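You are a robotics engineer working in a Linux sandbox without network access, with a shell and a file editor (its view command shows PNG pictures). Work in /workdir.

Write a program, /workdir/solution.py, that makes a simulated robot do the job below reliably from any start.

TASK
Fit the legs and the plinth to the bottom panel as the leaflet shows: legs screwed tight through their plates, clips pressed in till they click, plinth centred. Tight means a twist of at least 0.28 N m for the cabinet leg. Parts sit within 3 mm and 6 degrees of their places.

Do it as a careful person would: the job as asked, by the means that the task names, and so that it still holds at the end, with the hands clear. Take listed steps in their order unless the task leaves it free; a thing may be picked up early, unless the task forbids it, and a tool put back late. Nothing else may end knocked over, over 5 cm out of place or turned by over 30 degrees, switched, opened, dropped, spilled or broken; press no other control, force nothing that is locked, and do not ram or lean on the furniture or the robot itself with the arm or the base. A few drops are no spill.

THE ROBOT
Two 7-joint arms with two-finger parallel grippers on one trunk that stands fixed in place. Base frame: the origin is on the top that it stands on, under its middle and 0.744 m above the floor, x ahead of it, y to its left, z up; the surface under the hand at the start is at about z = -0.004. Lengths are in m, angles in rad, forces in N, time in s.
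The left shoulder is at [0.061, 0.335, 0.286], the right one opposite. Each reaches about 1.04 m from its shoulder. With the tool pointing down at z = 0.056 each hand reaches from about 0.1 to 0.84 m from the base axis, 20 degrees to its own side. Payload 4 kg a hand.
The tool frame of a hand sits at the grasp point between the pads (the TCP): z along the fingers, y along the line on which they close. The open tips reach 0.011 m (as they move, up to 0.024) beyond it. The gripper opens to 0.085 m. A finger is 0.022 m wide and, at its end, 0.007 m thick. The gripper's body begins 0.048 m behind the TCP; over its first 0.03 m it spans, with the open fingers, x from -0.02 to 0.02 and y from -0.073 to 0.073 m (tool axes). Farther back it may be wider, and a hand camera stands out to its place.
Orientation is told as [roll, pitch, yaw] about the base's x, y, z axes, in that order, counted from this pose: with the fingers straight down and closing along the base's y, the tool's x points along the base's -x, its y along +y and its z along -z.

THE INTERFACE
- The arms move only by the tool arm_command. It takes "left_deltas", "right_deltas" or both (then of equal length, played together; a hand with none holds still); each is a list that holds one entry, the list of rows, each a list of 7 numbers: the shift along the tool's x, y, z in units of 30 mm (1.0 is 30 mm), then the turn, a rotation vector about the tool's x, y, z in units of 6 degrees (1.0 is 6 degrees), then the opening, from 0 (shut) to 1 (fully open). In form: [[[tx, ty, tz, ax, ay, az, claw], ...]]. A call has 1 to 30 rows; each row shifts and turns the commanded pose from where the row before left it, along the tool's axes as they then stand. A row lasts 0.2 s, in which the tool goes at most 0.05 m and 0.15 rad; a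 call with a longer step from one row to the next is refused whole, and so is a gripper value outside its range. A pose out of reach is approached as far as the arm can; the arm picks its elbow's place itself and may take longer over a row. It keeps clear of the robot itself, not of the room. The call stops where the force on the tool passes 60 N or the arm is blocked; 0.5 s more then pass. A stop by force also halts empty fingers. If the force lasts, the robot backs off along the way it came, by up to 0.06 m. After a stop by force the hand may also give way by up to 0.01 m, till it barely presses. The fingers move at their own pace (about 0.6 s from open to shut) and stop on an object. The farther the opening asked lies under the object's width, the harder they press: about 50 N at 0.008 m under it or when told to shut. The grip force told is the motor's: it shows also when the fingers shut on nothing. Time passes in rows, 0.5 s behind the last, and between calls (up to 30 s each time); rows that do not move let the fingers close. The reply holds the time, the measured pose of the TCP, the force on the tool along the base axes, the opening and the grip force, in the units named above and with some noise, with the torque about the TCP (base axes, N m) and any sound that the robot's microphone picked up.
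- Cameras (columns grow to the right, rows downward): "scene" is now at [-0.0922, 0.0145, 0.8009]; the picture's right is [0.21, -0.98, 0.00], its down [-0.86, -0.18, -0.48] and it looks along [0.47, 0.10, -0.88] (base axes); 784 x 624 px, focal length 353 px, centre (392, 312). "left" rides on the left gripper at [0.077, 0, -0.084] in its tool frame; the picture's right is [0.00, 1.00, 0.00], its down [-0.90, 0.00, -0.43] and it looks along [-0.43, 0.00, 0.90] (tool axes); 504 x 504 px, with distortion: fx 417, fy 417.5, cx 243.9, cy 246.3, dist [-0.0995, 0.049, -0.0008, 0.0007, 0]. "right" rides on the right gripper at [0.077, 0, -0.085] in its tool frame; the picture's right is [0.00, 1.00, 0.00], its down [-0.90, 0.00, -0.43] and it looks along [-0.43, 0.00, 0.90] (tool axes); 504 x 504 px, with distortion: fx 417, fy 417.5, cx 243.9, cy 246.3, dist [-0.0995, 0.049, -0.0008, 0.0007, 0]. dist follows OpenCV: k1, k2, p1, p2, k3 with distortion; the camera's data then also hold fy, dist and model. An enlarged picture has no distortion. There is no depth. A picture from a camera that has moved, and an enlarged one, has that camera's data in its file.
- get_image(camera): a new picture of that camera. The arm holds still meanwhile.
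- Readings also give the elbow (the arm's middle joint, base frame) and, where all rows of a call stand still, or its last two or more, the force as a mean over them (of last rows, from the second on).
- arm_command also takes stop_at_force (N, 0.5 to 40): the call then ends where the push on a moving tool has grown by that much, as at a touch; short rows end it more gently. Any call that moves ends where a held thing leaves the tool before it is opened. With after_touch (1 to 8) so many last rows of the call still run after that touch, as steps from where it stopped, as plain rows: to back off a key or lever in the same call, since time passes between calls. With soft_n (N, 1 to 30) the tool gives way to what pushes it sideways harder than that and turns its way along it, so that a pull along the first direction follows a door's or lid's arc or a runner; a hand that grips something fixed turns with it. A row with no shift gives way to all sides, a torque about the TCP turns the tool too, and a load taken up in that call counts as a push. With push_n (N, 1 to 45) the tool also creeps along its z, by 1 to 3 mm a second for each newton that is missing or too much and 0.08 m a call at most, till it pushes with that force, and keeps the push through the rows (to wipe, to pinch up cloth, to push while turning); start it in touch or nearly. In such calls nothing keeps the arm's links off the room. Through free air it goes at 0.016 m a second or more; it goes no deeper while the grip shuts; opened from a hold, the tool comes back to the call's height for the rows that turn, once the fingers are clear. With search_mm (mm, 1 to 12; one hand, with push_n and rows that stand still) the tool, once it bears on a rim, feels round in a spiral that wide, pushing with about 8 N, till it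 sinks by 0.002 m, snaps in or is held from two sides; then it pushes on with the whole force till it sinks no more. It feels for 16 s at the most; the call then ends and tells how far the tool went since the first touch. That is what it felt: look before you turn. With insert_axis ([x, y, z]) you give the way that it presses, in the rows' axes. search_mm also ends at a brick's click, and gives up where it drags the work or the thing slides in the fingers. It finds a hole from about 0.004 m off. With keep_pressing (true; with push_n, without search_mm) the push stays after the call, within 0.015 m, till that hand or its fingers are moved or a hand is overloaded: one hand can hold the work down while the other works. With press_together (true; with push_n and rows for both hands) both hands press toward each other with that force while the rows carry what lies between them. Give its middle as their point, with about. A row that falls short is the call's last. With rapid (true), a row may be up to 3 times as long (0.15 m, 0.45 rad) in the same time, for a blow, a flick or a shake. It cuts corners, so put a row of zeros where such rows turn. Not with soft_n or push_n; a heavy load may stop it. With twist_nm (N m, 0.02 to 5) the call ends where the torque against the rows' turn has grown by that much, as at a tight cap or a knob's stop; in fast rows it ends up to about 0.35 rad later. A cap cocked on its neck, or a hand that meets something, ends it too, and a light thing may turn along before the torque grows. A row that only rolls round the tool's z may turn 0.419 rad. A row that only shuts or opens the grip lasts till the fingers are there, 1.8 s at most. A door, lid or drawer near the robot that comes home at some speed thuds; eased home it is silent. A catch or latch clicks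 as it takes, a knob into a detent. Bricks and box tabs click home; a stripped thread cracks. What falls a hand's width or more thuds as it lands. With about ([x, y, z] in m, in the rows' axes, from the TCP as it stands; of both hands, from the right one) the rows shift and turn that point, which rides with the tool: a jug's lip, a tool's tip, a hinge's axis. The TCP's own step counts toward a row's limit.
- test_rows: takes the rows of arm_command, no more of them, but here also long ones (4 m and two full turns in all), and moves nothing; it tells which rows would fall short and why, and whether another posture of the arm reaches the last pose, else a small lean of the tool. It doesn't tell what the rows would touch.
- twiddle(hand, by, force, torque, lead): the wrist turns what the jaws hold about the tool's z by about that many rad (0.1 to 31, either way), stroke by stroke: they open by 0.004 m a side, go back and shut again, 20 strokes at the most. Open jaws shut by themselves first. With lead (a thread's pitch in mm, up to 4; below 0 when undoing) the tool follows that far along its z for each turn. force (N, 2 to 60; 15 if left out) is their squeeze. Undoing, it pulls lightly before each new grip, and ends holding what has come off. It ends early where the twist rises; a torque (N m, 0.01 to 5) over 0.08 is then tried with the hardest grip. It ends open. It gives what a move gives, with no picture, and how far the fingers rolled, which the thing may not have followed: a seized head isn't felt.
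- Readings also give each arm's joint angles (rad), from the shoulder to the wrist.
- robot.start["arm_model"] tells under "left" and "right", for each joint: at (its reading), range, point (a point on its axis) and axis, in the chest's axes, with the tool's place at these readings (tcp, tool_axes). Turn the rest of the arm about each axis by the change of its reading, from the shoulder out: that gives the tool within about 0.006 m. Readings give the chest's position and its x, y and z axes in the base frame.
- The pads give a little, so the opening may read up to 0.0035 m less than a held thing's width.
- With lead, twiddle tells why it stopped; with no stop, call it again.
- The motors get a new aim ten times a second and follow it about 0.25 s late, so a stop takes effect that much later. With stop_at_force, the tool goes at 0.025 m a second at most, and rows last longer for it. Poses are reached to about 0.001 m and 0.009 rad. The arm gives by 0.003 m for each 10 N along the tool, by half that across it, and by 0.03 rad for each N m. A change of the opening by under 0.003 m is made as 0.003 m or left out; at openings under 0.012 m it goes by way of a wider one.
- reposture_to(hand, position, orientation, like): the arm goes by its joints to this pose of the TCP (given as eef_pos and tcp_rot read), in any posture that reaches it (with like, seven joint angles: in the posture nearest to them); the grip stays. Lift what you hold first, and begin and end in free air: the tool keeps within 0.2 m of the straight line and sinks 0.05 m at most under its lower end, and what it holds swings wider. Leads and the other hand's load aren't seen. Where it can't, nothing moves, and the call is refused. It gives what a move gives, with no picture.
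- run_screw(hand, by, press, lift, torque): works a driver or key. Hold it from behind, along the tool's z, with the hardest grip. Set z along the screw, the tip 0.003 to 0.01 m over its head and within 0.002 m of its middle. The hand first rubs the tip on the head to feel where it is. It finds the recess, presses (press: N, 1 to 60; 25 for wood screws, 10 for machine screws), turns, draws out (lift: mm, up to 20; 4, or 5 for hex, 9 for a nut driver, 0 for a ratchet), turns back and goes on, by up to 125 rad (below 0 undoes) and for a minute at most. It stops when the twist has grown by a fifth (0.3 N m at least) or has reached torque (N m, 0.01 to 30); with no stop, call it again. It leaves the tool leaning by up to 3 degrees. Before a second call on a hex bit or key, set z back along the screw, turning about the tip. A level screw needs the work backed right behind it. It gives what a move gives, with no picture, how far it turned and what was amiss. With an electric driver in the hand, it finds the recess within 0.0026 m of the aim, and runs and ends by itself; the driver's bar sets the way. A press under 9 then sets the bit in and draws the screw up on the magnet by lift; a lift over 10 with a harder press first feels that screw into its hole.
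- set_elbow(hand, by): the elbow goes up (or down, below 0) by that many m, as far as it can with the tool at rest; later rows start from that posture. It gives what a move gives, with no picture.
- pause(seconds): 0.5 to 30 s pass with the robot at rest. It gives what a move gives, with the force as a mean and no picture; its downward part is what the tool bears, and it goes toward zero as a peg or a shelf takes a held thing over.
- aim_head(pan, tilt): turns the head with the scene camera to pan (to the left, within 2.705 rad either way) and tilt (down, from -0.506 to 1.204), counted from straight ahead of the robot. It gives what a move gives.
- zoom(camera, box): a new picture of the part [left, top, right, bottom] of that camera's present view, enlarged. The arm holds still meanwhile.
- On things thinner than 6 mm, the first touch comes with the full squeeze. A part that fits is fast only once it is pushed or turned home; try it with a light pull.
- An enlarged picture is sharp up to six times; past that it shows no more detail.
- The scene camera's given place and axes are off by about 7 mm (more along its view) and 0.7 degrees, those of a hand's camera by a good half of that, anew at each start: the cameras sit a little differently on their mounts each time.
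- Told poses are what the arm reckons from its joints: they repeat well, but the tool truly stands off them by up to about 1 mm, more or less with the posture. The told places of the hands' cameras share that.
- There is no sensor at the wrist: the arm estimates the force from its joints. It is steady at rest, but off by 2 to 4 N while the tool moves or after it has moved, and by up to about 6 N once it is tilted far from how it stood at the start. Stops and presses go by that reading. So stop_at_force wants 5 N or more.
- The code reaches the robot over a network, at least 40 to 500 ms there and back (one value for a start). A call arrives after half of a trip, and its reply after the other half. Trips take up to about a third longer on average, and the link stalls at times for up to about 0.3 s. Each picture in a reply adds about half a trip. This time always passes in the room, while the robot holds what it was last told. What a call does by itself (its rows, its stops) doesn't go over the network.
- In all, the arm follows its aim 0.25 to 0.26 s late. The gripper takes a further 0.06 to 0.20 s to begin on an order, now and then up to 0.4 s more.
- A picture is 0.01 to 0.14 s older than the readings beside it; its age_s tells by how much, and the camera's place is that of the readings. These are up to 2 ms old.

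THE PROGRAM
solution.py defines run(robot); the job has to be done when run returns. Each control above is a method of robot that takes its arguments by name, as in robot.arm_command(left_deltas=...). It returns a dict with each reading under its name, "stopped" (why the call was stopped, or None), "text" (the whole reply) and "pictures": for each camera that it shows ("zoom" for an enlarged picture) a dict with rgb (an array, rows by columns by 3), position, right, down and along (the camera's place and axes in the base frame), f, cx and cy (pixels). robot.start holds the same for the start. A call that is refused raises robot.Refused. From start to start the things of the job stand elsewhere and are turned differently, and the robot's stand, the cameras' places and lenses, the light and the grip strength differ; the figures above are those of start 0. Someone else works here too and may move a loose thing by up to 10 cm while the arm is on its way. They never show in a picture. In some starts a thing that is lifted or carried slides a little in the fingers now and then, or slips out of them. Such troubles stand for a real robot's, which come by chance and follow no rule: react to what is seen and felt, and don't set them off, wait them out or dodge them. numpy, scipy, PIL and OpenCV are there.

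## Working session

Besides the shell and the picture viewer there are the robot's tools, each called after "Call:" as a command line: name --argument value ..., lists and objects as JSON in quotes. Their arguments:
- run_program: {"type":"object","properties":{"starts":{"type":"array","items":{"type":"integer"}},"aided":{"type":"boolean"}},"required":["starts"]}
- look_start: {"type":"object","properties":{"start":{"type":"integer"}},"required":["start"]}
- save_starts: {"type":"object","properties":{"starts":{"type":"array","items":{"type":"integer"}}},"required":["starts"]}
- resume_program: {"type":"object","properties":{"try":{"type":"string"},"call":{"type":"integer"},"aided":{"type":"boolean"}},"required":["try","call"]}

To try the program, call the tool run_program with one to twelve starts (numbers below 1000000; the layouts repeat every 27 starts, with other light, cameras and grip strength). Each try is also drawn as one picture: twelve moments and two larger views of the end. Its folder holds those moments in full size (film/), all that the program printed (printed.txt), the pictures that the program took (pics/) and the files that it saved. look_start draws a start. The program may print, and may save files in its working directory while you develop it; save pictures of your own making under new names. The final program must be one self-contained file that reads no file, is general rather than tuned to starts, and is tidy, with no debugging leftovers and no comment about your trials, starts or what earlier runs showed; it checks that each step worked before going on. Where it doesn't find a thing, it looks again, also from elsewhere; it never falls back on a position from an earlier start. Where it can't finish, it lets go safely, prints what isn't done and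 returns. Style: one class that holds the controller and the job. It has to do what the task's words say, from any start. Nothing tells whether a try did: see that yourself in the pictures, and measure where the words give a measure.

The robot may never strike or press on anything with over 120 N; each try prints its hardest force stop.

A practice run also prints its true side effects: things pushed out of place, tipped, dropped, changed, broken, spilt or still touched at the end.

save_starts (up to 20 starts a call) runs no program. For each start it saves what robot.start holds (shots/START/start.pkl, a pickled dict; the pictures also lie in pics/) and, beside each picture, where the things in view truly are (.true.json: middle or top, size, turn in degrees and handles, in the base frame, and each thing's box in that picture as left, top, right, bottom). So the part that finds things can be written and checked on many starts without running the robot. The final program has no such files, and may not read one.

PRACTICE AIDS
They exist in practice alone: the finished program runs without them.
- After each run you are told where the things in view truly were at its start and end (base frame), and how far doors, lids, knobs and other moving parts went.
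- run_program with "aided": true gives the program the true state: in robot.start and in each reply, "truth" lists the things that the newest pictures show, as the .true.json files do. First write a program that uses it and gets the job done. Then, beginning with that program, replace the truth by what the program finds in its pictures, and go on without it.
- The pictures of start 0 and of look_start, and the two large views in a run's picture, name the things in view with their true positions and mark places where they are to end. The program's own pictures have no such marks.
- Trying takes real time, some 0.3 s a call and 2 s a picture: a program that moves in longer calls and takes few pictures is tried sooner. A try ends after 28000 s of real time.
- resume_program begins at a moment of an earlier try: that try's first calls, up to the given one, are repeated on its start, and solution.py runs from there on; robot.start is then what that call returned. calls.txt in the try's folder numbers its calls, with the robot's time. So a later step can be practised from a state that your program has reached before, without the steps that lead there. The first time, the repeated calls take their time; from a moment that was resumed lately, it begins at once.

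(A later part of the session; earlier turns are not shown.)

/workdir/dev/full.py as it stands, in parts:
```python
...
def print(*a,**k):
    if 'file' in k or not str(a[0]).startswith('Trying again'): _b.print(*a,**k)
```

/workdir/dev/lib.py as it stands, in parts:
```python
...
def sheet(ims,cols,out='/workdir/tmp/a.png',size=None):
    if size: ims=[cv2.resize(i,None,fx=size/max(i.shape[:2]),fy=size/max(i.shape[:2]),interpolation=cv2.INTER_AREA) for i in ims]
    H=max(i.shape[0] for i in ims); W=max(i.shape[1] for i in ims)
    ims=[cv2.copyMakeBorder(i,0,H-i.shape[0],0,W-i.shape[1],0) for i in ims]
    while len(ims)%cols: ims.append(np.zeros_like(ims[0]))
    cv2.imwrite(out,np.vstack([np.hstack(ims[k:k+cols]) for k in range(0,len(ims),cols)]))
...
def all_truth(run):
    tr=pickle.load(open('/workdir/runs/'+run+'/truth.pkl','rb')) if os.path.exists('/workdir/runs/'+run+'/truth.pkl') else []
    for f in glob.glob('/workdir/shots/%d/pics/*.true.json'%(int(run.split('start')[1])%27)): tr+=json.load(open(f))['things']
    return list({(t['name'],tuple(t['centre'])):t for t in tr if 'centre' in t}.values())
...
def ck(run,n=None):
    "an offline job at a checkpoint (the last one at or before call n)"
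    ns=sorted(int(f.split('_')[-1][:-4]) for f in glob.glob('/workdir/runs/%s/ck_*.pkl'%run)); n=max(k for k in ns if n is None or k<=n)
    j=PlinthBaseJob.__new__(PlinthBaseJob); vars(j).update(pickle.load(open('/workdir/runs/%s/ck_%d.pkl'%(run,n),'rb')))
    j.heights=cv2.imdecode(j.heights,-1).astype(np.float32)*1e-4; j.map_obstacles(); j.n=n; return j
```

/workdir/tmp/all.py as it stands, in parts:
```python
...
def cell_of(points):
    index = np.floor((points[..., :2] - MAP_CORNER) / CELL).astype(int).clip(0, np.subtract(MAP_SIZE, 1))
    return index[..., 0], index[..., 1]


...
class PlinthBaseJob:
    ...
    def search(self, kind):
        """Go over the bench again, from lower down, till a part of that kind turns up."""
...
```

View /workdir/runs/025_start31/film.png

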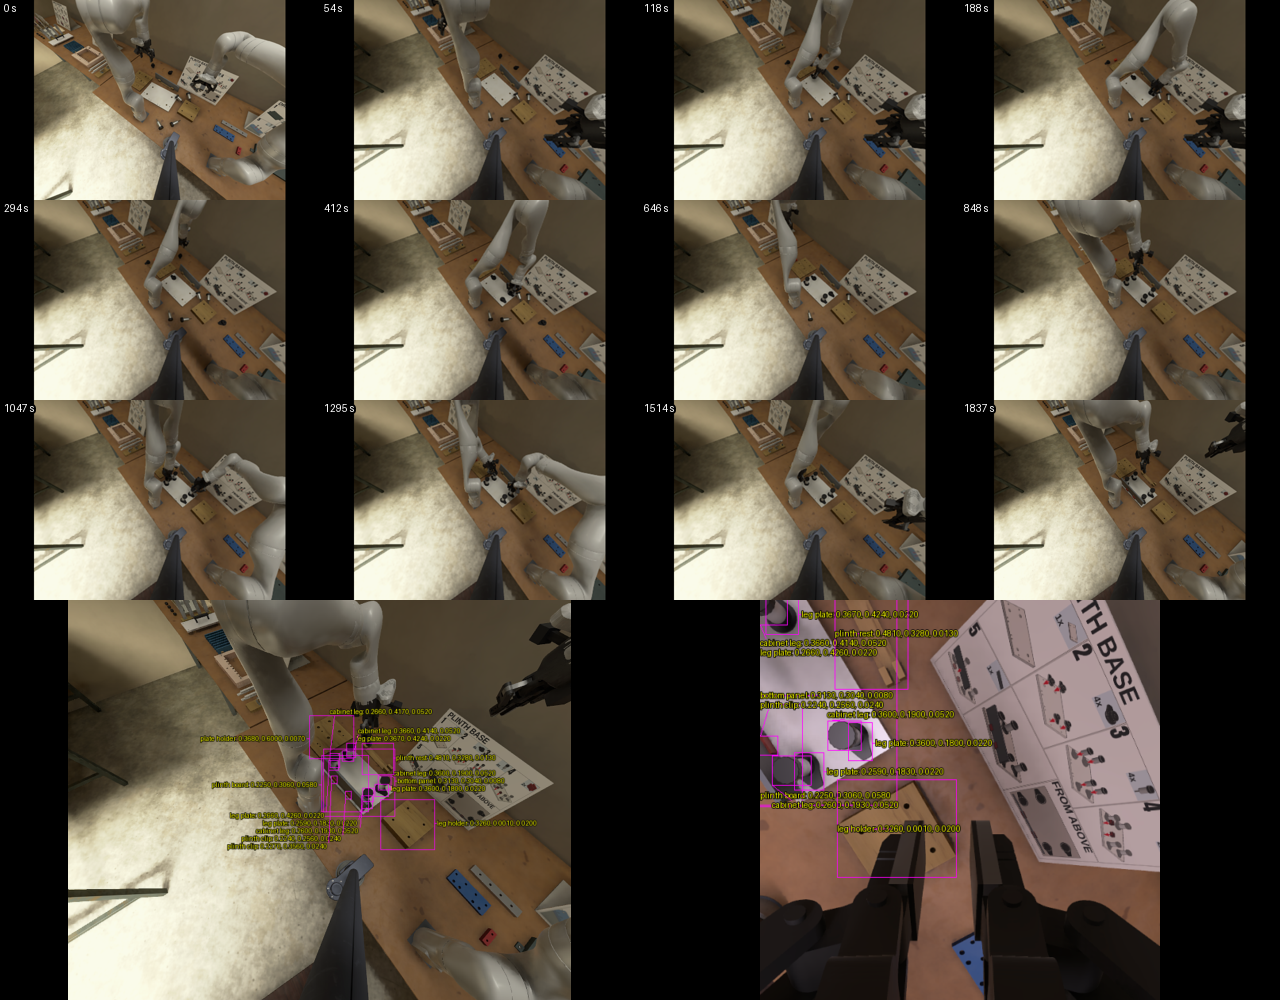

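```bash
cd /workdir && export OMP_NUM_THREADS=1 && grep -E "^   #.* (reposture|arm_comma) r " runs/025_start31/trace.txt | head -14 | cut -c1-230; cat > dev/t40.py <<'EOF'
exec(open('dev/lib.py').read()); log=lambda *a:None
j=ck('025_start31',80); print(vars(j.bench))
H=j.heights[::-1,::-1]; im=cv2.applyColorMap((np.sqrt(H/0.28)*255).astype(np.uint8),cv2.COLORMAP_TURBO)
for a in j.arm.values(): c=cell_of(a.points[0]); cv2.circle(im,(999-int(c[1]),679-int(c[0])),20,(255,255,255),-1)
F=sorted(glob.glob('runs/025_start31/film/*'))
sheet([im]+[cv2.imread(f) for f in F[:5]],3,size=500)
EOF
python3 dev/t40.py
```

```text
   #6 t=5.4(+1.4) real 3(+0.6) arm_comma r p [0.3758, 0.0107, 0.2861] F [-0.1, 0.0, 0.0] T [-0.01, -0.06, 0.04] w 0.0601 0.0   
   #10 t=8.4(+3.0) real 6(+0.7) arm_comma r p [0.3758, 0.0107, 0.2861] F [-0.1, 0.0, -0.1] T [-0.02, -0.08, 0.03] w 0.0851 0.1   
   #18 t=18.5(+1.2) real 12(+0.6) arm_comma r p [0.3758, 0.0108, 0.3599] F [-0.4, -0.3, 0.4] T [0.06, -0.29, 0.09] w 0.0851 0.0   
   #19 t=20.5(+2.0) real 13(+0.9) reposture r p [0.3872, -0.1047, 0.4627] F [-0.9, 1.1, 0.7] T [-0.11, -0.25, 0.03] w 0.0851 0.0 dq 0.21 off 0.05 q [ 0.64  0.15  0.05  1.2  -0.01  1.7   2.33]  
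   #32 t=40.9(+4.1) real 26(+1.8) reposture r p [0.4833, -0.1804, 0.4494] F [0.5, -0.6, 0.6] T [-0.03, -0.03, -0.08] w 0.0851 0.1 dq 0.89 off 0.01 q [ 0.1   0.28  0.01  1.14 -0.37  1.68  1.43]  
   #34 t=42.6(+1.7) real 27(+0.7) arm_comma r p [0.5465, -0.1438, 0.4461] F [0.3, -0.2, -0.4] T [0.02, -0.06, 0.04] w 0.0851 0.1   
   #36 t=44.6(+2.0) real 28(+0.8) arm_comma r p [0.446, -0.1183, 0.4436] F [0.4, -1.0, -0.3] T [0.17, -0.04, -0.06] w 0.0851 0.1   
   #38 t=47.6(+3.0) real 30(+1.3) reposture r p [0.1647, -0.1555, 0.4457] F [-0.2, 0.8, 0.9] T [-0.1, -0.22, 0.0] w 0.0851 0.1 dq 0.51 off 0.01 q [ 0.61 -0.31 -0.    1.7  -0.27  1.73  0.89]  
   #40 t=49.4(+1.8) real 32(+0.7) arm_comma r p [0.2269, -0.1198, 0.4289] F [-1.3, 0.1, 0.8] T [-0.15, -0.36, -0.12] w 0.0851 0.0   
   #42 t=51.4(+2.0) real 33(+0.8) arm_comma r p [0.1258, -0.0942, 0.4374] F [0.0, -0.3, -0.8] T [0.15, -0.21, -0.02] w 0.0851 0.0   
   #167 t=246.7(+3.7) real 269(+3.4) reposture r p [0.2965, 0.2787, 0.2968] F [-0.5, -1.2, 0.5] T [0.09, -0.24, -0.1] w 0.0851 0.0 dq 0.86 off 0.01 q [ 1.22  0.59 -0.01  1.14  0.09  1.05 -0.22]  
   #169 t=248.4(+1.7) real 271(+1.2) arm_comma r p [0.346, 0.2782, 0.2949] F [0.2, 0.6, 0.3] T [-0.06, -0.08, 0.0] w 0.0851 0.1   
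   #171 t=250.1(+1.7) real 273(+1.3) arm_comma r p [0.2964, 0.3291, 0.293] F [-0.1, -0.1, -0.1] T [-0.16, -0.26, 0.06] w 0.0851 0.0   
   #174 t=258.2(+8.1) real 287(+5.9) reposture r p [0.3004, 0.3208, 0.6566] F [-0.3, -1.4, -1.2] T [0.11, -0.31, -0.04] w 0.0851 0.0 dq 0.31 off 0.04 q [ 1.19  0.42 -0.06  0.61  0.03  1.15 -0.25]  
{'way': array([ 0.999 , -0.0436,  0.    ]), 'along': array([0.0436, 0.999 , 0.    ]), 'front': np.float64(-0.05899999999999961), 'back': np.float64(0.7270000000000011)}
```

View /workdir/tmp/a.png

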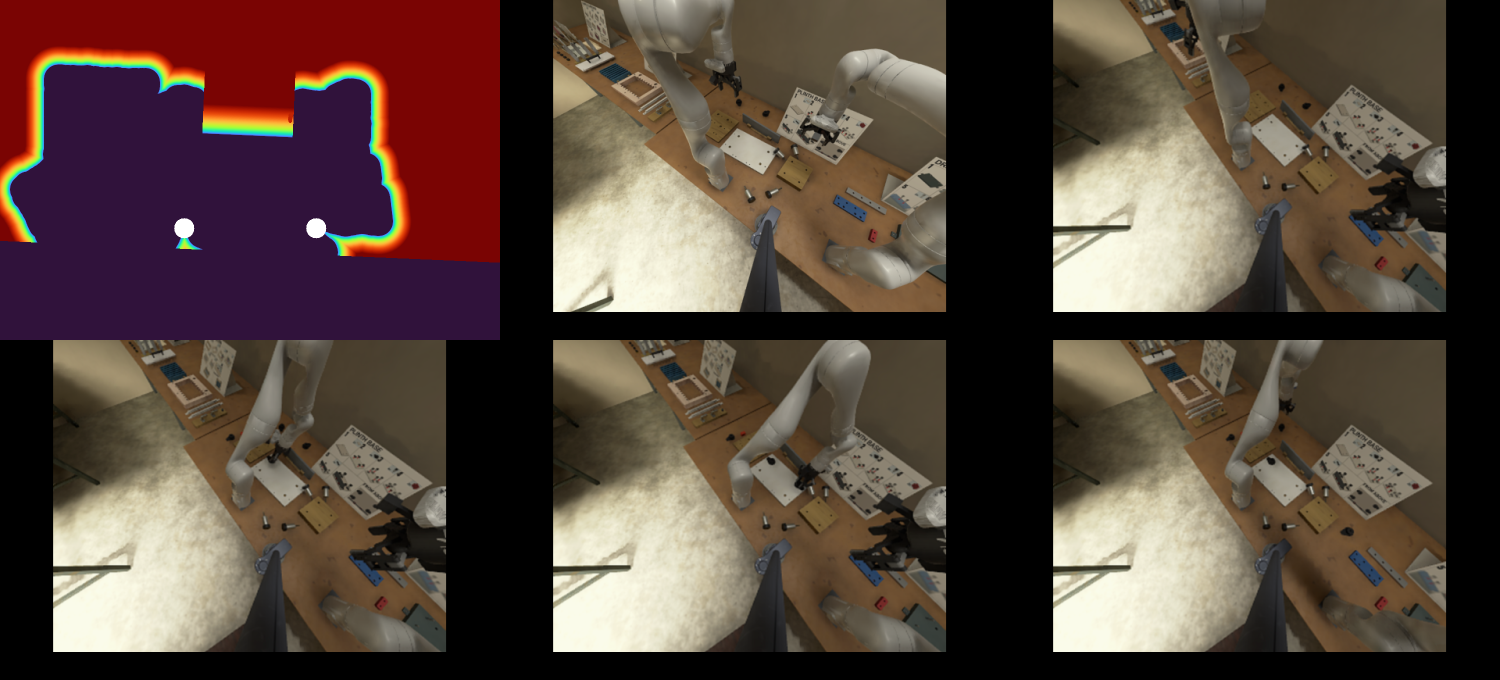

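```bash
cd /workdir && export OMP_NUM_THREADS=1 && grep -E "^   #.* (reposture|arm_comma) r " runs/025_start31/trace.txt | python3 -c "
import sys,re
for l in sys.stdin:
    p=eval(re.search(r' p (\[.*?\])',l).group(1))
    if p[1]<-0.2: print(l[:200].rstrip())
" | head -30; cat > dev/t40.py <<'EOF'
exec(open('dev/lib.py').read()); log=lambda *a:None
F=sorted(glob.glob('runs/025_start31/film/*'))
sheet([cv2.imread(f)[300:,500:] for f in F[4:12]]+[cv2.imread(f) for f in sorted(glob.glob('runs/025_start31/pics/*scene.png'))[1:2]],5,size=330)
print([t for t in all_truth('025_start31') if 'leaflet' in t['name']][:4])
EOF
python3 dev/t40.py; ls runs/025_start31 | grep -v ck_
```

```text
   #387 t=666.1(+5.6) real 655(+3.8) reposture r p [0.5909, -0.2216, 0.9448] F [1.8, -1.4, -3.1] T [-0.16, -0.45, 0.18] w 0.0851 0.1 dq 0.70 off 0.06 q [ 0.23  0.12  0.06  0.5  -0.04  1.   -2.07]
   #401 t=691.7(+4.3) real 676(+1.7) arm_comma r p [0.5911, -0.2213, 0.9441] F [1.5, -1.3, -3.0] T [-0.17, -0.47, 0.37] w 0.0551 0.0
   #755 t=1538.2(+3.5) real 2135(+3.1) reposture r p [0.4805, -0.2016, 0.2618] F [-0.5, 0.3, -0.5] T [-0.05, -0.16, -0.24] w 0.0337 0.1 dq 0.93 off 0.00 q [-0.13  0.38  0.    1.74 -0.68  1.2   0.44]
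   #756 t=1539.7(+1.5) real 2136(+1.3) reposture r p [0.4805, -0.2023, 0.2007] F [0.4, -0.2, 0.0] T [0.03, -0.08, -0.08] w 0.0337 0.1 dq 0.13 off 0.02 q [-0.14  0.47 -0.02  1.83 -0.72  1.06  0.56]
   #817 t=1650.2(+5.0) real 2242(+3.6) reposture r p [0.5913, -0.2212, 0.9442] F [1.7, -0.6, -2.1] T [0.02, -0.29, 0.12] w 0.0257 0.0 dq 0.70 off 0.03 q [ 0.22  0.12  0.03  0.49 -0.02  1.01  0.04]
   #821 t=1659.3(+1.9) real 2251(+1.3) arm_comma r p [0.5909, -0.2205, 0.9439] F [1.4, -0.9, -1.6] T [-0.08, -0.33, 0.04] w 0.0327 0.1
   #822 t=1661.7(+2.4) real 2253(+2.0) reposture r p [0.5593, -0.5275, 0.5435] F [0.2, 0.5, 0.5] T [0.12, 0.12, 0.08] w 0.0327 0.1 dq 0.53 off 0.01 q [-0.3   0.22  0.05  0.98  0.05  1.43  0.29]
   #823 t=1664.7(+3.0) real 2256(+2.6) reposture r p [0.4563, -0.2797, 0.1651] F [2.6, -1.6, -1.3] T [0.36, 0.2, -0.09] w 0.0327 0.1 dq 0.92 off 0.20 q [-0.36  0.94 -0.01  1.44 -0.64  1.69  0.58] STOP
   #826 t=1670.2(+4.5) real 2262(+3.5) reposture r p [0.3627, -0.8, 0.4973] F [0.1, 1.8, 0.0] T [-0.12, 0.08, -0.01] w 0.0327 0.1 dq 0.74 off 0.01 q [-1.    0.45  0.01  0.7  -0.01  1.7   0.58]
   #829 t=1676.2(+1.7) real 2268(+1.2) arm_comma r p [0.3628, -0.7995, 0.4964] F [-0.1, 1.4, 0.4] T [0.01, -0.02, 0.02] w 0.0327 0.0
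   #830 t=1680.5(+4.3) real 2272(+3.5) reposture r p [0.4276, -0.2175, 0.1806] F [1.0, -1.3, -0.6] T [0.17, 0.02, -0.11] w 0.0327 0.0 dq 0.97 off 0.02 q [-0.28  0.78 -0.02  1.67 -0.71  1.51  0.26]
[{'name': 'leaflet', 'centre': [0.626, 0.018, 0.132], 'size': [0.42, 0.193, 0.265], 'yaw': -93.0, 'tilt': 0, 'foot_top_z': [0.0, 0.265]}]
calls.txt
film
film.png
pics
printed.txt
solution.py
trace.txt
views.pkl
```

View /workdir/tmp/a.png

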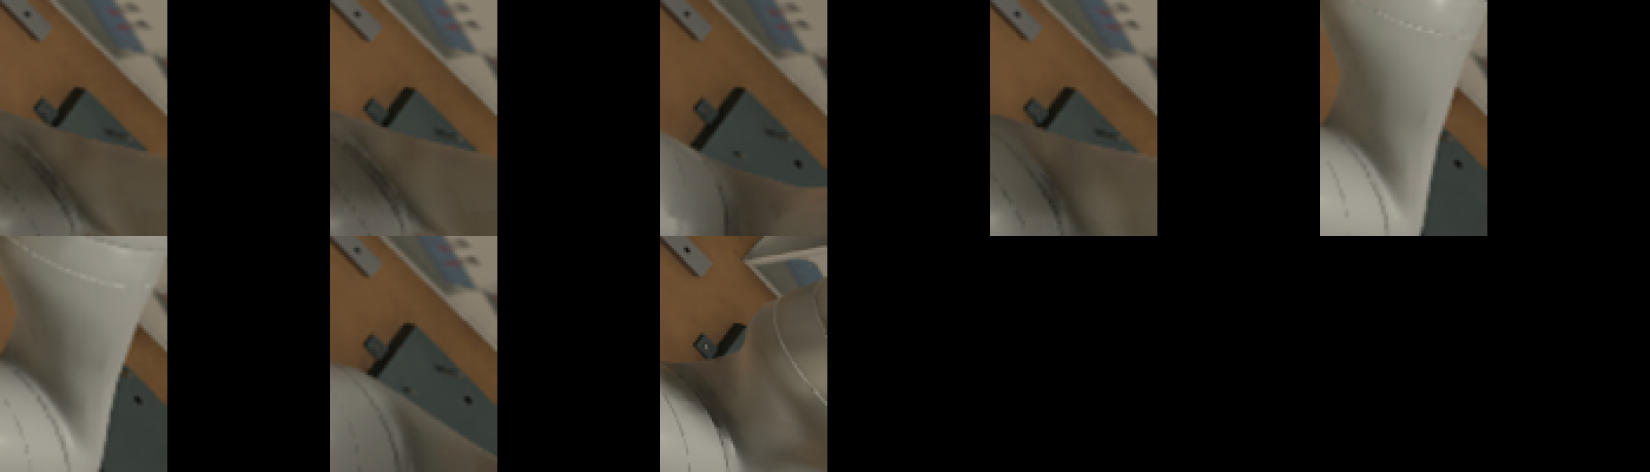

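```bash
cd /workdir && sed -n '/^CHECKPOINT 102/,/^CHECKPOINT 156/p' runs/025_start32/trace.txt | grep -v "view \|reposture" | cut -c1-190 | sed 's/ real [^ ]*//'; for r in 31:762 41:635 42:667; do sed -n "/^CHECKPOINT ${r#*:}/,+60p" runs/025_start${r%:*}/trace.txt | grep "^panel\|view.*insert"; done
```

```text
CHECKPOINT 102 plate
> advance plate
> shift_panel
   #103 t=169.1(+1.8) arm_comma r p [0.304, -0.3459, 0.4356] F [-0.3, 0.3, -0.2] T [0.23, -0.12, 0.01] w 0.0441 0.0   
> make_room left 
before grasp p=(-0.1 -1.2 -0.0) r=(0.0 0.0 -0.7) 0.54
   #109 t=185.8(+1.8) arm_comma r p [0.3054, 0.4099, 0.0755] F [0.8, 0.1, 0.9] T [0.01, 0.07, 0.05] w 0.0441 0.0   
before grasp p=(-0.2 -1.2 -0.0) r=(0.0 0.0 -0.7) 0.53
   #111 t=189.2(+3.4) arm_comma r p [0.3053, 0.409, 0.0406] F [0.4, -0.2, 0.7] T [0.03, 0.12, 0.03] w 0.0441 0.0 {'stop_at_force': 9}  
   #112 t=190.6(+1.4) arm_comma r p [0.3058, 0.4096, 0.0418] F [0.0, -1.6, 2.8] T [0.14, 0.07, 0.02] w 0.0339 67.6   
   #113 t=192.7(+2.1) arm_comma r p [0.3314, 0.4032, 0.0416] F [-1.9, 1.2, 2.9] T [-0.03, -0.06, -0.34] w 0.0339 67.2 {'stop_at_force': 18}  
   #114 t=193.9(+1.2) arm_comma r p [0.3306, 0.4022, 0.0409] F [0.1, -0.4, 0.4] T [0.0, 0.06, -0.01] w 0.0403 0.1   
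   #115 t=195.4(+1.5) arm_comma r p [0.3302, 0.4024, 0.1159] F [-1.1, 0.2, 0.2] T [0.06, -0.1, -0.16] w 0.0403 0.0   
> scan [0.266 0.302 0.03 ] 0.36
> make_room right 
   #119 t=208.0(+1.4) arm_comma l p [0.2665, 0.3437, 0.2782] F [0.7, 0.0, 0.3] T [-0.18, 0.01, -0.11] w 0.0847 0.0   
   #121 t=209.5(+1.5) arm_comma l p [0.223, 0.3188, 0.2766] F [0.6, 0.1, -0.2] T [-0.21, 0.05, 0.06] w 0.0847 0.1   
   #123 t=211.1(+1.6) arm_comma l p [0.292, 0.2999, 0.2736] F [0.7, -0.2, 0.0] T [-0.16, -0.03, -0.02] w 0.0847 0.1   
panel p=(-4.3 -6.1 -0.5) r=(-0.0 0.0 -3.1) 0.38
> scan [0.266 0.302 0.   ] 0.55
   #127 t=215.7(+1.7) arm_comma l p [0.2067, 0.2724, 0.4351] F [0.4, 0.5, 0.1] T [-0.23, -0.03, 0.05] w 0.0847 0.1   
   #129 t=217.6(+1.9) arm_comma l p [0.3125, 0.3005, 0.4332] F [-0.2, -0.7, -0.4] T [0.03, -0.11, 0.05] w 0.0847 0.0   
> scan [0.26  0.308 0.03 ] 0.36
   #133 t=225.1(+2.3) arm_comma l p [0.2309, 0.3438, 0.2762] F [-0.2, -0.4, 0.3] T [-0.04, -0.22, -0.01] w 0.0847 0.0   
   #135 t=226.8(+1.7) arm_comma l p [0.2815, 0.2928, 0.2751] F [0.2, -0.6, 0.2] T [-0.07, -0.06, 0.07] w 0.0847 0.1   
panel p=(0.6 1.4 -1.0) r=(0.0 0.0 -0.0) 0.79
CHECKPOINT 136 plate
> advance plate
> shift_panel
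   #137 t=229.2(+2.4) arm_comma r p [0.5202, -0.013, 0.4967] F [0.8, -0.2, -0.2] T [0.14, 0.01, -0.14] w 0.0444 0.1   
> make_room left 
before grasp p=(-1.2 0.2 -0.0) r=(0.0 0.0 1.3) 0.54
   #142 t=240.1(+1.7) arm_comma r p [0.3296, 0.4044, 0.0797] F [-0.5, -0.8, 2.6] T [0.21, -0.06, -0.03] w 0.0444 0.1   
before grasp p=(-1.0 0.1 -0.0) r=(0.0 0.0 1.2) 0.53
   #144 t=243.7(+3.6) arm_comma r p [0.3286, 0.4021, 0.0353] F [0.7, -0.3, 2.0] T [0.02, 0.03, -0.15] w 0.0444 0.0 {'stop_at_force': 9}  
   #145 t=245.0(+1.3) arm_comma r p [0.3291, 0.4024, 0.0366] F [1.7, -0.1, 2.3] T [0.05, -0.1, -0.14] w 0.0329 67.8   
   #146 t=246.2(+1.2) arm_comma r p [0.3345, 0.4024, 0.0366] F [-2.9, -1.0, 2.9] T [0.19, -0.23, -0.1] w 0.0329 67.4 {'stop_at_force': 18}  
   #147 t=247.3(+1.1) arm_comma r p [0.336, 0.4014, 0.035] F [-1.3, -0.1, 0.8] T [0.02, -0.1, -0.05] w 0.0403 0.0   
   #148 t=248.9(+1.6) arm_comma r p [0.3363, 0.4019, 0.1111] F [-0.4, 0.0, -0.5] T [0.09, -0.05, -0.08] w 0.0403 0.0   
> scan [0.269 0.306 0.029] 0.36
> make_room right 
   #153 t=260.5(+1.6) arm_comma l p [0.2252, 0.3224, 0.2754] F [0.4, 0.4, 0.3] T [-0.1, 0.13, -0.11] w 0.0847 0.0   
   #155 t=262.1(+1.6) arm_comma l p [0.2942, 0.3025, 0.2742] F [-0.2, -0.2, 0.8] T [-0.14, -0.12, 0.05] w 0.0847 0.1   
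panel p=(-1.7 -2.4 0.2) r=(0.0 0.0 -1.1) 0.79
CHECKPOINT 156 plate
   view 197 right insert pics/828_zoom.png
   view 198 right insert pics/830_zoom.png
panel p=(-2.3 -2.3 -2.1) r=(0.0 0.0 -0.1) 0.26
panel p=(-0.3 -1.9 0.0) r=(-0.0 -0.0 -2.9) 0.85
   view 204 right insert pics/848_zoom.png
   view 205 right insert pics/850_zoom.png
panel p=(0.1 -0.8 -0.7) r=(0.0 0.0 0.0) 0.81
   view 152 right insert pics/696_zoom.png
   view 153 right insert pics/698_zoom.png
panel p=(-2.3 -0.7 -2.3) r=(-0.0 0.0 -1.0) 0.16
panel p=(-5.5 -1.9 -0.3) r=(0.0 0.0 -4.0) 0.81
   view 166 right insert pics/730_zoom.png
   view 167 right insert pics/732_zoom.png
panel p=(-0.7 0.0 -1.4) r=(-0.0 -0.0 -2.6) 0.24
panel p=(0.0 2.3 -0.1) r=(0.0 0.0 -3.3) 0.70
   view 173 right insert pics/747_zoom.png
   view 174 right insert pics/749_zoom.png
panel p=(0.4 -0.6 -1.8) r=(0.0 0.0 -0.3) 0.68
```

```bash
cd /workdir && export OMP_NUM_THREADS=1 && sed -n '/^CHECKPOINT 687/,/^CHECKPOINT 770/p' runs/025_start37/trace.txt | grep -v "scan\|^> \|FAIL [da]\|arm_comma . p.*w 0.085" | cut -c1-170 | sed 's/ real [^ ]*//; s/ T \[[^]]*\]//; s/ pics.*//' | head -90
```

```text
CHECKPOINT 687 clip
   #688 t=1286.7(+6.2) reposture r p [0.2526, 0.0291, 0.1511] F [1.8, -0.6, -1.4] w 0.0 35.7 dq 1.85 off 0.05 q [ 0.52  0.65 -0.54  
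   #689 t=1288.1(+1.4) arm_comma r p [0.2526, 0.0292, 0.1511] F [1.8, -0.7, -1.4] w 0.0847 0.0   
   #691 t=1288.9(+0.8) arm_comma r p [0.2347, 0.0592, 0.1489] F [1.2, -1.4, -0.3] w 0.0847 0.1   
   #693 t=1290.0(+1.1) arm_comma r p [0.2228, 0.0119, 0.1495] F [0.8, 1.1, -0.9] w 0.0847 0.0   
seen clip p=(199.7 43.4 -0.9) r=(38.9 42.8 95.5) 0.18 0.18 moved [-11.1118  12.5867  -2.4018]
   #695 t=1295.6(+5.6) reposture r p [0.216, -0.007, 0.3172] F [2.7, -0.2, -2.6] w 0.0847 0.0 dq 1.38 off 0.03 q [ 0.9  -0.09 -0.02  
   #697 t=1297.4(+1.8) arm_comma r p [0.2658, 0.0221, 0.3152] F [0.1, -1.2, -1.0] w 0.0847 0.1   
   #699 t=1299.4(+2.0) arm_comma r p [0.1876, 0.0444, 0.3131] F [1.4, -0.9, -2.0] w 0.0847 0.2   
FAIL inspect the clip is not where it was
FAIL pick the clip is not where it was
CHECKPOINT 700 clip
   #701 t=1303.3(+3.9) reposture r p [0.4589, -0.3291, 0.4621] F [1.3, 1.6, -2.0] w 0.0847 0.1 dq 0.99 off 0.01 q [-0.01  0.15 -0. 
   #702 t=1306.9(+3.6) reposture l p [0.2086, -0.0405, 0.1518] F [1.8, 1.1, 1.8] w 0.0461 0.1 dq 1.09 off 0.04 q [ 0.88  0.44 -0.04  
   #703 t=1308.0(+1.1) arm_comma l p [0.2088, -0.0404, 0.1518] F [1.7, 1.1, 1.7] w 0.0847 0.0   
   #705 t=1308.9(+0.9) arm_comma l p [0.1786, -0.0236, 0.1507] F [0.8, 0.9, 1.3] w 0.0847 0.0   
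   #707 t=1310.7(+1.8) arm_comma l p [0.192, -0.0698, 0.1501] F [0.3, 0.8, 0.2] w 0.0847 0.1   
seen clip p=(173.0 -69.8 7.6) r=(-55.3 78.4 56.1) 0.68 1.17 moved [ 0.4998  1.2726 -0.9582]
pick plan left 2.2 of 10.8 w19 [0. 0. 0.] p=(17.3 0.0 5.7) r=(0.0 110.0 0.0)
   #709 t=1316.5(+5.8) arm_comma l p [0.192, -0.0698, 0.15] F [0.4, 0.8, 0.1] w 0.0331 0.0   
   #710 t=1320.8(+4.3) reposture r p [0.1566, -0.8808, 0.4967] F [2.9, 0.8, -1.6] w 0.0847 0.0 dq 1.39 off 0.04 q [-1.38  0.45  0.0
   #711 t=1334.2(+13.4) reposture l p [0.1771, -0.0688, 0.0962] F [2.2, 0.2, 0.8] w 0.0331 0.1 dq 4.38 off 0.01 q [ 1.66  0.74  0.44 
   view 183 left look_at
before grasp p=(-0.0 -0.6 -1.3) r=(-0.3 0.0 0.0) 0.68
   #713 t=1335.2(+1.0) arm_comma l p [0.1747, -0.0659, 0.0598] F [1.8, 0.6, 2.0] w 0.0331 0.1   
   view 184 left look_at
before grasp p=(-0.0 -0.7 -1.1) r=(-0.5 0.0 0.0) 0.66
   #715 t=1337.9(+2.7) arm_comma l p [0.1741, -0.0644, 0.0251] F [3.5, 0.0, 3.0] w 0.0331 0.0 {'stop_at_force': 9}  
   #716 t=1339.0(+1.1) arm_comma l p [0.1741, -0.0644, 0.0251] F [3.7, -0.1, 3.0] w 0.0191 44.4   
   #717 t=1341.2(+2.2) arm_comma l p [0.1743, -0.0647, 0.104] F [2.4, 1.0, 0.1] w 0.0191 44.8   
CHECKPOINT 717 clip
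   view 185 left look_at
in hand p=(0.4 -0.4 0.0) r=(-1.1 0.2 -0.2) 0.73
deliver inf inf 14.585761423628885
   #719 t=1347.1(+5.9) reposture l p [0.3594, -0.012, 0.2363] F [-2.0, -0.9, 0.8] w 0.0188 44.9 dq 1.50 off 0.02 q [ 0.18  0.7  -0.0
   REFUSED reposture_to reposture_to was refused: it found no way there; nothing moved {'hand': 'left', 'position': array([0.413, 0.1  , 0.201]), 'orientation': array([-1
   #720 t=1348.7(+1.6) reposture l p [0.3825, 0.0408, 0.2019] F [-2.6, -0.9, 1.3] w 0.0188 44.7 dq 0.30 off 0.01 q [-0.12  0.96 -0.17
   REFUSED reposture_to reposture_to was refused: it found no way there; nothing moved {'hand': 'left', 'position': array([0.413, 0.1  , 0.201]), 'orientation': array([-1
FAIL hand_over reposture_to was refused: it found no way there; nothing moved
   #721 t=1349.5(+0.8) arm_comma l p [0.3827, 0.0405, 0.2018] F [-2.8, -0.7, 1.4] w 0.0188 44.8   
CHECKPOINT 721 clip
   view 186 left look_at
in hand p=(-0.0 -0.3 0.1) r=(0.2 0.0 0.6) 0.79
deliver inf inf 16.415863158755727
   #723 t=1354.5(+5.0) reposture l p [0.1574, 0.1275, 0.2689] F [2.3, 0.3, 0.9] w 0.0188 44.4 dq 0.84 off 0.05 q [ 0.18  0.33 -0.48  1
   #724 t=1357.8(+3.3) reposture l p [0.293, 0.1608, 0.1953] F [1.1, 1.3, 2.6] w 0.0188 44.9 dq 0.89 off 0.01 q [ 0.68  0.46 -0.52  
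   #725 t=1361.1(+3.3) reposture l p [0.3035, -0.1341, 0.2288] F [0.9, 0.8, 1.1] w 0.0188 44.8 dq 0.89 off 0.01 q [ 1.21  0.58 -0.52
   view 187 left look_at
in hand p=(-0.2 0.2 0.2) r=(0.1 0.1 -0.0) 0.78
   #727 t=1362.7(+1.6) arm_comma r p [0.157, -0.8802, 0.4964] F [3.2, 1.1, -0.9] w 0.0481 0.0   
   #728 t=1365.4(+2.7) reposture r p [0.357, -0.5692, 0.1791] F [1.0, -1.7, -0.4] w 0.0481 0.0 dq 0.71 off 0.00 q [-1.02  0.82  0.02
   REFUSED reposture_to reposture_to was refused: it found no way there; nothing moved {'hand': 'right', 'position': array([ 0.321, -0.233,  0.196]), 'orientation': array
   #729 t=1367.9(+2.5) reposture r p [0.3536, -0.3764, 0.1591] F [0.7, -2.9, -2.8] w 0.0481 0.1 dq 0.36 off 0.01 q [-0.85  1.    0. 
   REFUSED reposture_to reposture_to was refused: it found no way there; nothing moved {'hand': 'right', 'position': array([ 0.321, -0.233,  0.196]), 'orientation': array
FAIL hand_over reposture_to was refused: it found no way there; nothing moved
   #730 t=1368.7(+0.8) arm_comma l p [0.3039, -0.1338, 0.2283] F [0.7, 0.8, 1.0] w 0.0188 44.5   
CHECKPOINT 730 clip
   view 188 left look_at
in hand p=(0.1 -0.1 -0.1) r=(0.0 0.0 0.0) 0.78
deliver inf inf 15.157486761675035
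   #732 t=1373.0(+4.3) reposture l p [0.306, -0.162, 0.2489] F [0.9, -0.2, 0.2] w 0.0188 45.1 dq 0.62 off 0.01 q [ 1.03  0.36 -0.35 
   #733 t=1377.7(+4.7) reposture l p [0.2359, -0.2553, 0.1722] F [-0.8, -1.4, 2.3] w 0.0188 44.5 dq 0.83 off 0.01 q [ 0.9   0.58 -0.
   #734 t=1381.4(+3.7) reposture l p [0.4606, -0.1334, 0.1356] F [-1.8, -1.2, 0.8] w 0.0188 44.7 dq 0.83 off 0.01 q [ 0.77  0.81 -0.
   view 189 left look_at
in hand p=(-0.7 0.1 -0.6) r=(0.2 0.2 -0.3) 0.76
   #736 t=1382.5(+1.1) arm_comma r p [0.3536, -0.3763, 0.159] F [0.8, -2.8, -2.8] w 0.0481 0.0   
   #737 t=1388.1(+5.6) reposture r p [0.4946, -0.2238, 0.1687] F [0.8, -1.1, -1.2] w 0.0481 0.1 dq 1.66 off 0.01 q [-0.32  0.86 -0.01 
   view 190 left look_at
in hand p=(-0.3 -0.0 -0.1) r=(-0.0 0.2 -0.1) 0.78
   #739 t=1389.5(+1.4) arm_comma r p [0.4843, -0.1871, 0.1513] F [2.1, -1.8, -1.4] w 0.0481 0.1   
   #740 t=1392.0(+2.5) arm_comma r p [0.4781, -0.1624, 0.1377] F [2.3, -1.9, -1.5] w 0.0481 0.3 {'stop_at_force': 7} STOP stopped in 
short of the part p=(-0.1 -0.3 -6.0) r=(0.0 -0.1 -0.0)
   #741 t=1392.8(+0.8) arm_comma r p [0.4782, -0.1624, 0.1379] F [2.1, -1.7, -1.4] w 0.0481 0.3   
   #742 t=1394.9(+2.1) arm_comma r p [0.4926, -0.2253, 0.174] F [1.1, 1.3, -1.6] w 0.0481 0.0   
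FAIL hand_over the hands did not meet
   #743 t=1395.7(+0.8) arm_comma l p [0.4602, -0.1309, 0.1322] F [-1.3, -0.8, 0.5] w 0.0188 44.4   
CHECKPOINT 743 clip
   view 191 left look_at
in hand p=(-0.2 -0.2 -0.0) r=(0.2 -0.0 -0.1) 0.78
deliver inf inf 15.777331131070586
   #745 t=1400.2(+4.5) reposture r p [0.4272, -0.4837, 0.463] F [1.1, 0.9, -1.5] w 0.0481 0.0 dq 0.84 off 0.07 q [-0.35  0.15  0.06 
   #746 t=1402.2(+2.0) reposture l p [0.4556, -0.1262, 0.2771] F [-1.2, -0.5, -0.1] w 0.0188 44.2 dq 0.44 off 0.05 q [ 0.62  0.46 -0.
   #747 t=1405.9(+3.7) reposture l p [0.4153, -0.1054, 0.1622] F [-2.3, -0.9, 0.6] w 0.0188 44.8 dq 0.77 off 0.12 q [ 0.6   0.49 -0.
   REFUSED reposture_to reposture_to was refused: it found no way there; nothing moved {'hand': 'left', 'position': array([ 0.399, -0.132,  0.213]), 'orientation': array(
   #748 t=1407.9(+2.0) reposture l p [0.3942, -0.113, 0.1651] F [-1.3, 2.0, -1.8] w 0.0188 44.7 dq 0.44 off 0.03 q [ 0.55  0.52 -0.
   #749 t=1410.0(+2.1) reposture l p [0.3996, -0.1315, 0.2131] F [-1.7, -0.4, -1.4] w 0.0188 45.0 dq 0.45 off 0.02 q [ 0.54  0.53 -
   view 192 left look_at
in hand p=(0.0 0.0 0.4) r=(0.2 0.0 0.4) 0.78
   #751 t=1411.1(+1.1) arm_comma r p [0.4275, -0.4832, 0.4624] F [1.0, 0.9, -1.3] w 0.0481 0.1   
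   #752 t=1422.0(+10.9) reposture r p [0.4071, -0.2213, 0.2524] F [1.5, -0.8, -0.5] w 0.0481 0.1 dq 3.51 off 0.02 q [ 0.08  0.46  0.64
```

```bash
cd /workdir && wc -l src/*.py && cat build.sh && ls runs | tail -12 && ls dev
```

```text
    66 src/a_geom.py
   127 src/b_shapes.py
   170 src/c_vision.py
   169 src/d_room.py
   107 src/e_arm.py
   269 src/f_find.py
    94 src/g_grasps.py
   390 src/m_robot.py
   777 src/n_job.py
  2169 total
#!/bin/bash
# usage: build.sh [extra dev files...]
cd /workdir; cat src/*.py "$@" > solution.py; python3 -m py_compile solution.py
023_start4
023_start6
023_start7
023_start8
024_start2
025_start31
025_start32
025_start37
025_start38
025_start40
025_start41
025_start42
at.py
base0.py
e1.py
e10.py
e2.py
e3.py
e4.py
e5.py
e6.py
e7.py
e8.py
e9.py
full.py
insp.py
lib.py
mont.py
moved.py
ortho0.py
res.py
slim.py
sub.py
t1.py
t10.py
t11.py
t12.py
t13.py
t14.py
t15.py
t16.py
t17.py
t18.py
t19.py
t2.py
t20.py
t21.py
t22.py
t23.py
t24.py
t25.py
t26.py
t27.py
t28.py
t29.py
t3.py
t30.py
t31.py
t32.py
t33.py
t34.py
t35.py
t36.py
t37.py
t38.py
t39.py
t4.py
t40.py
t5.py
t6.py
t7.py
t8.py
t9.py
trace.py
truthmap.py
v.py
```

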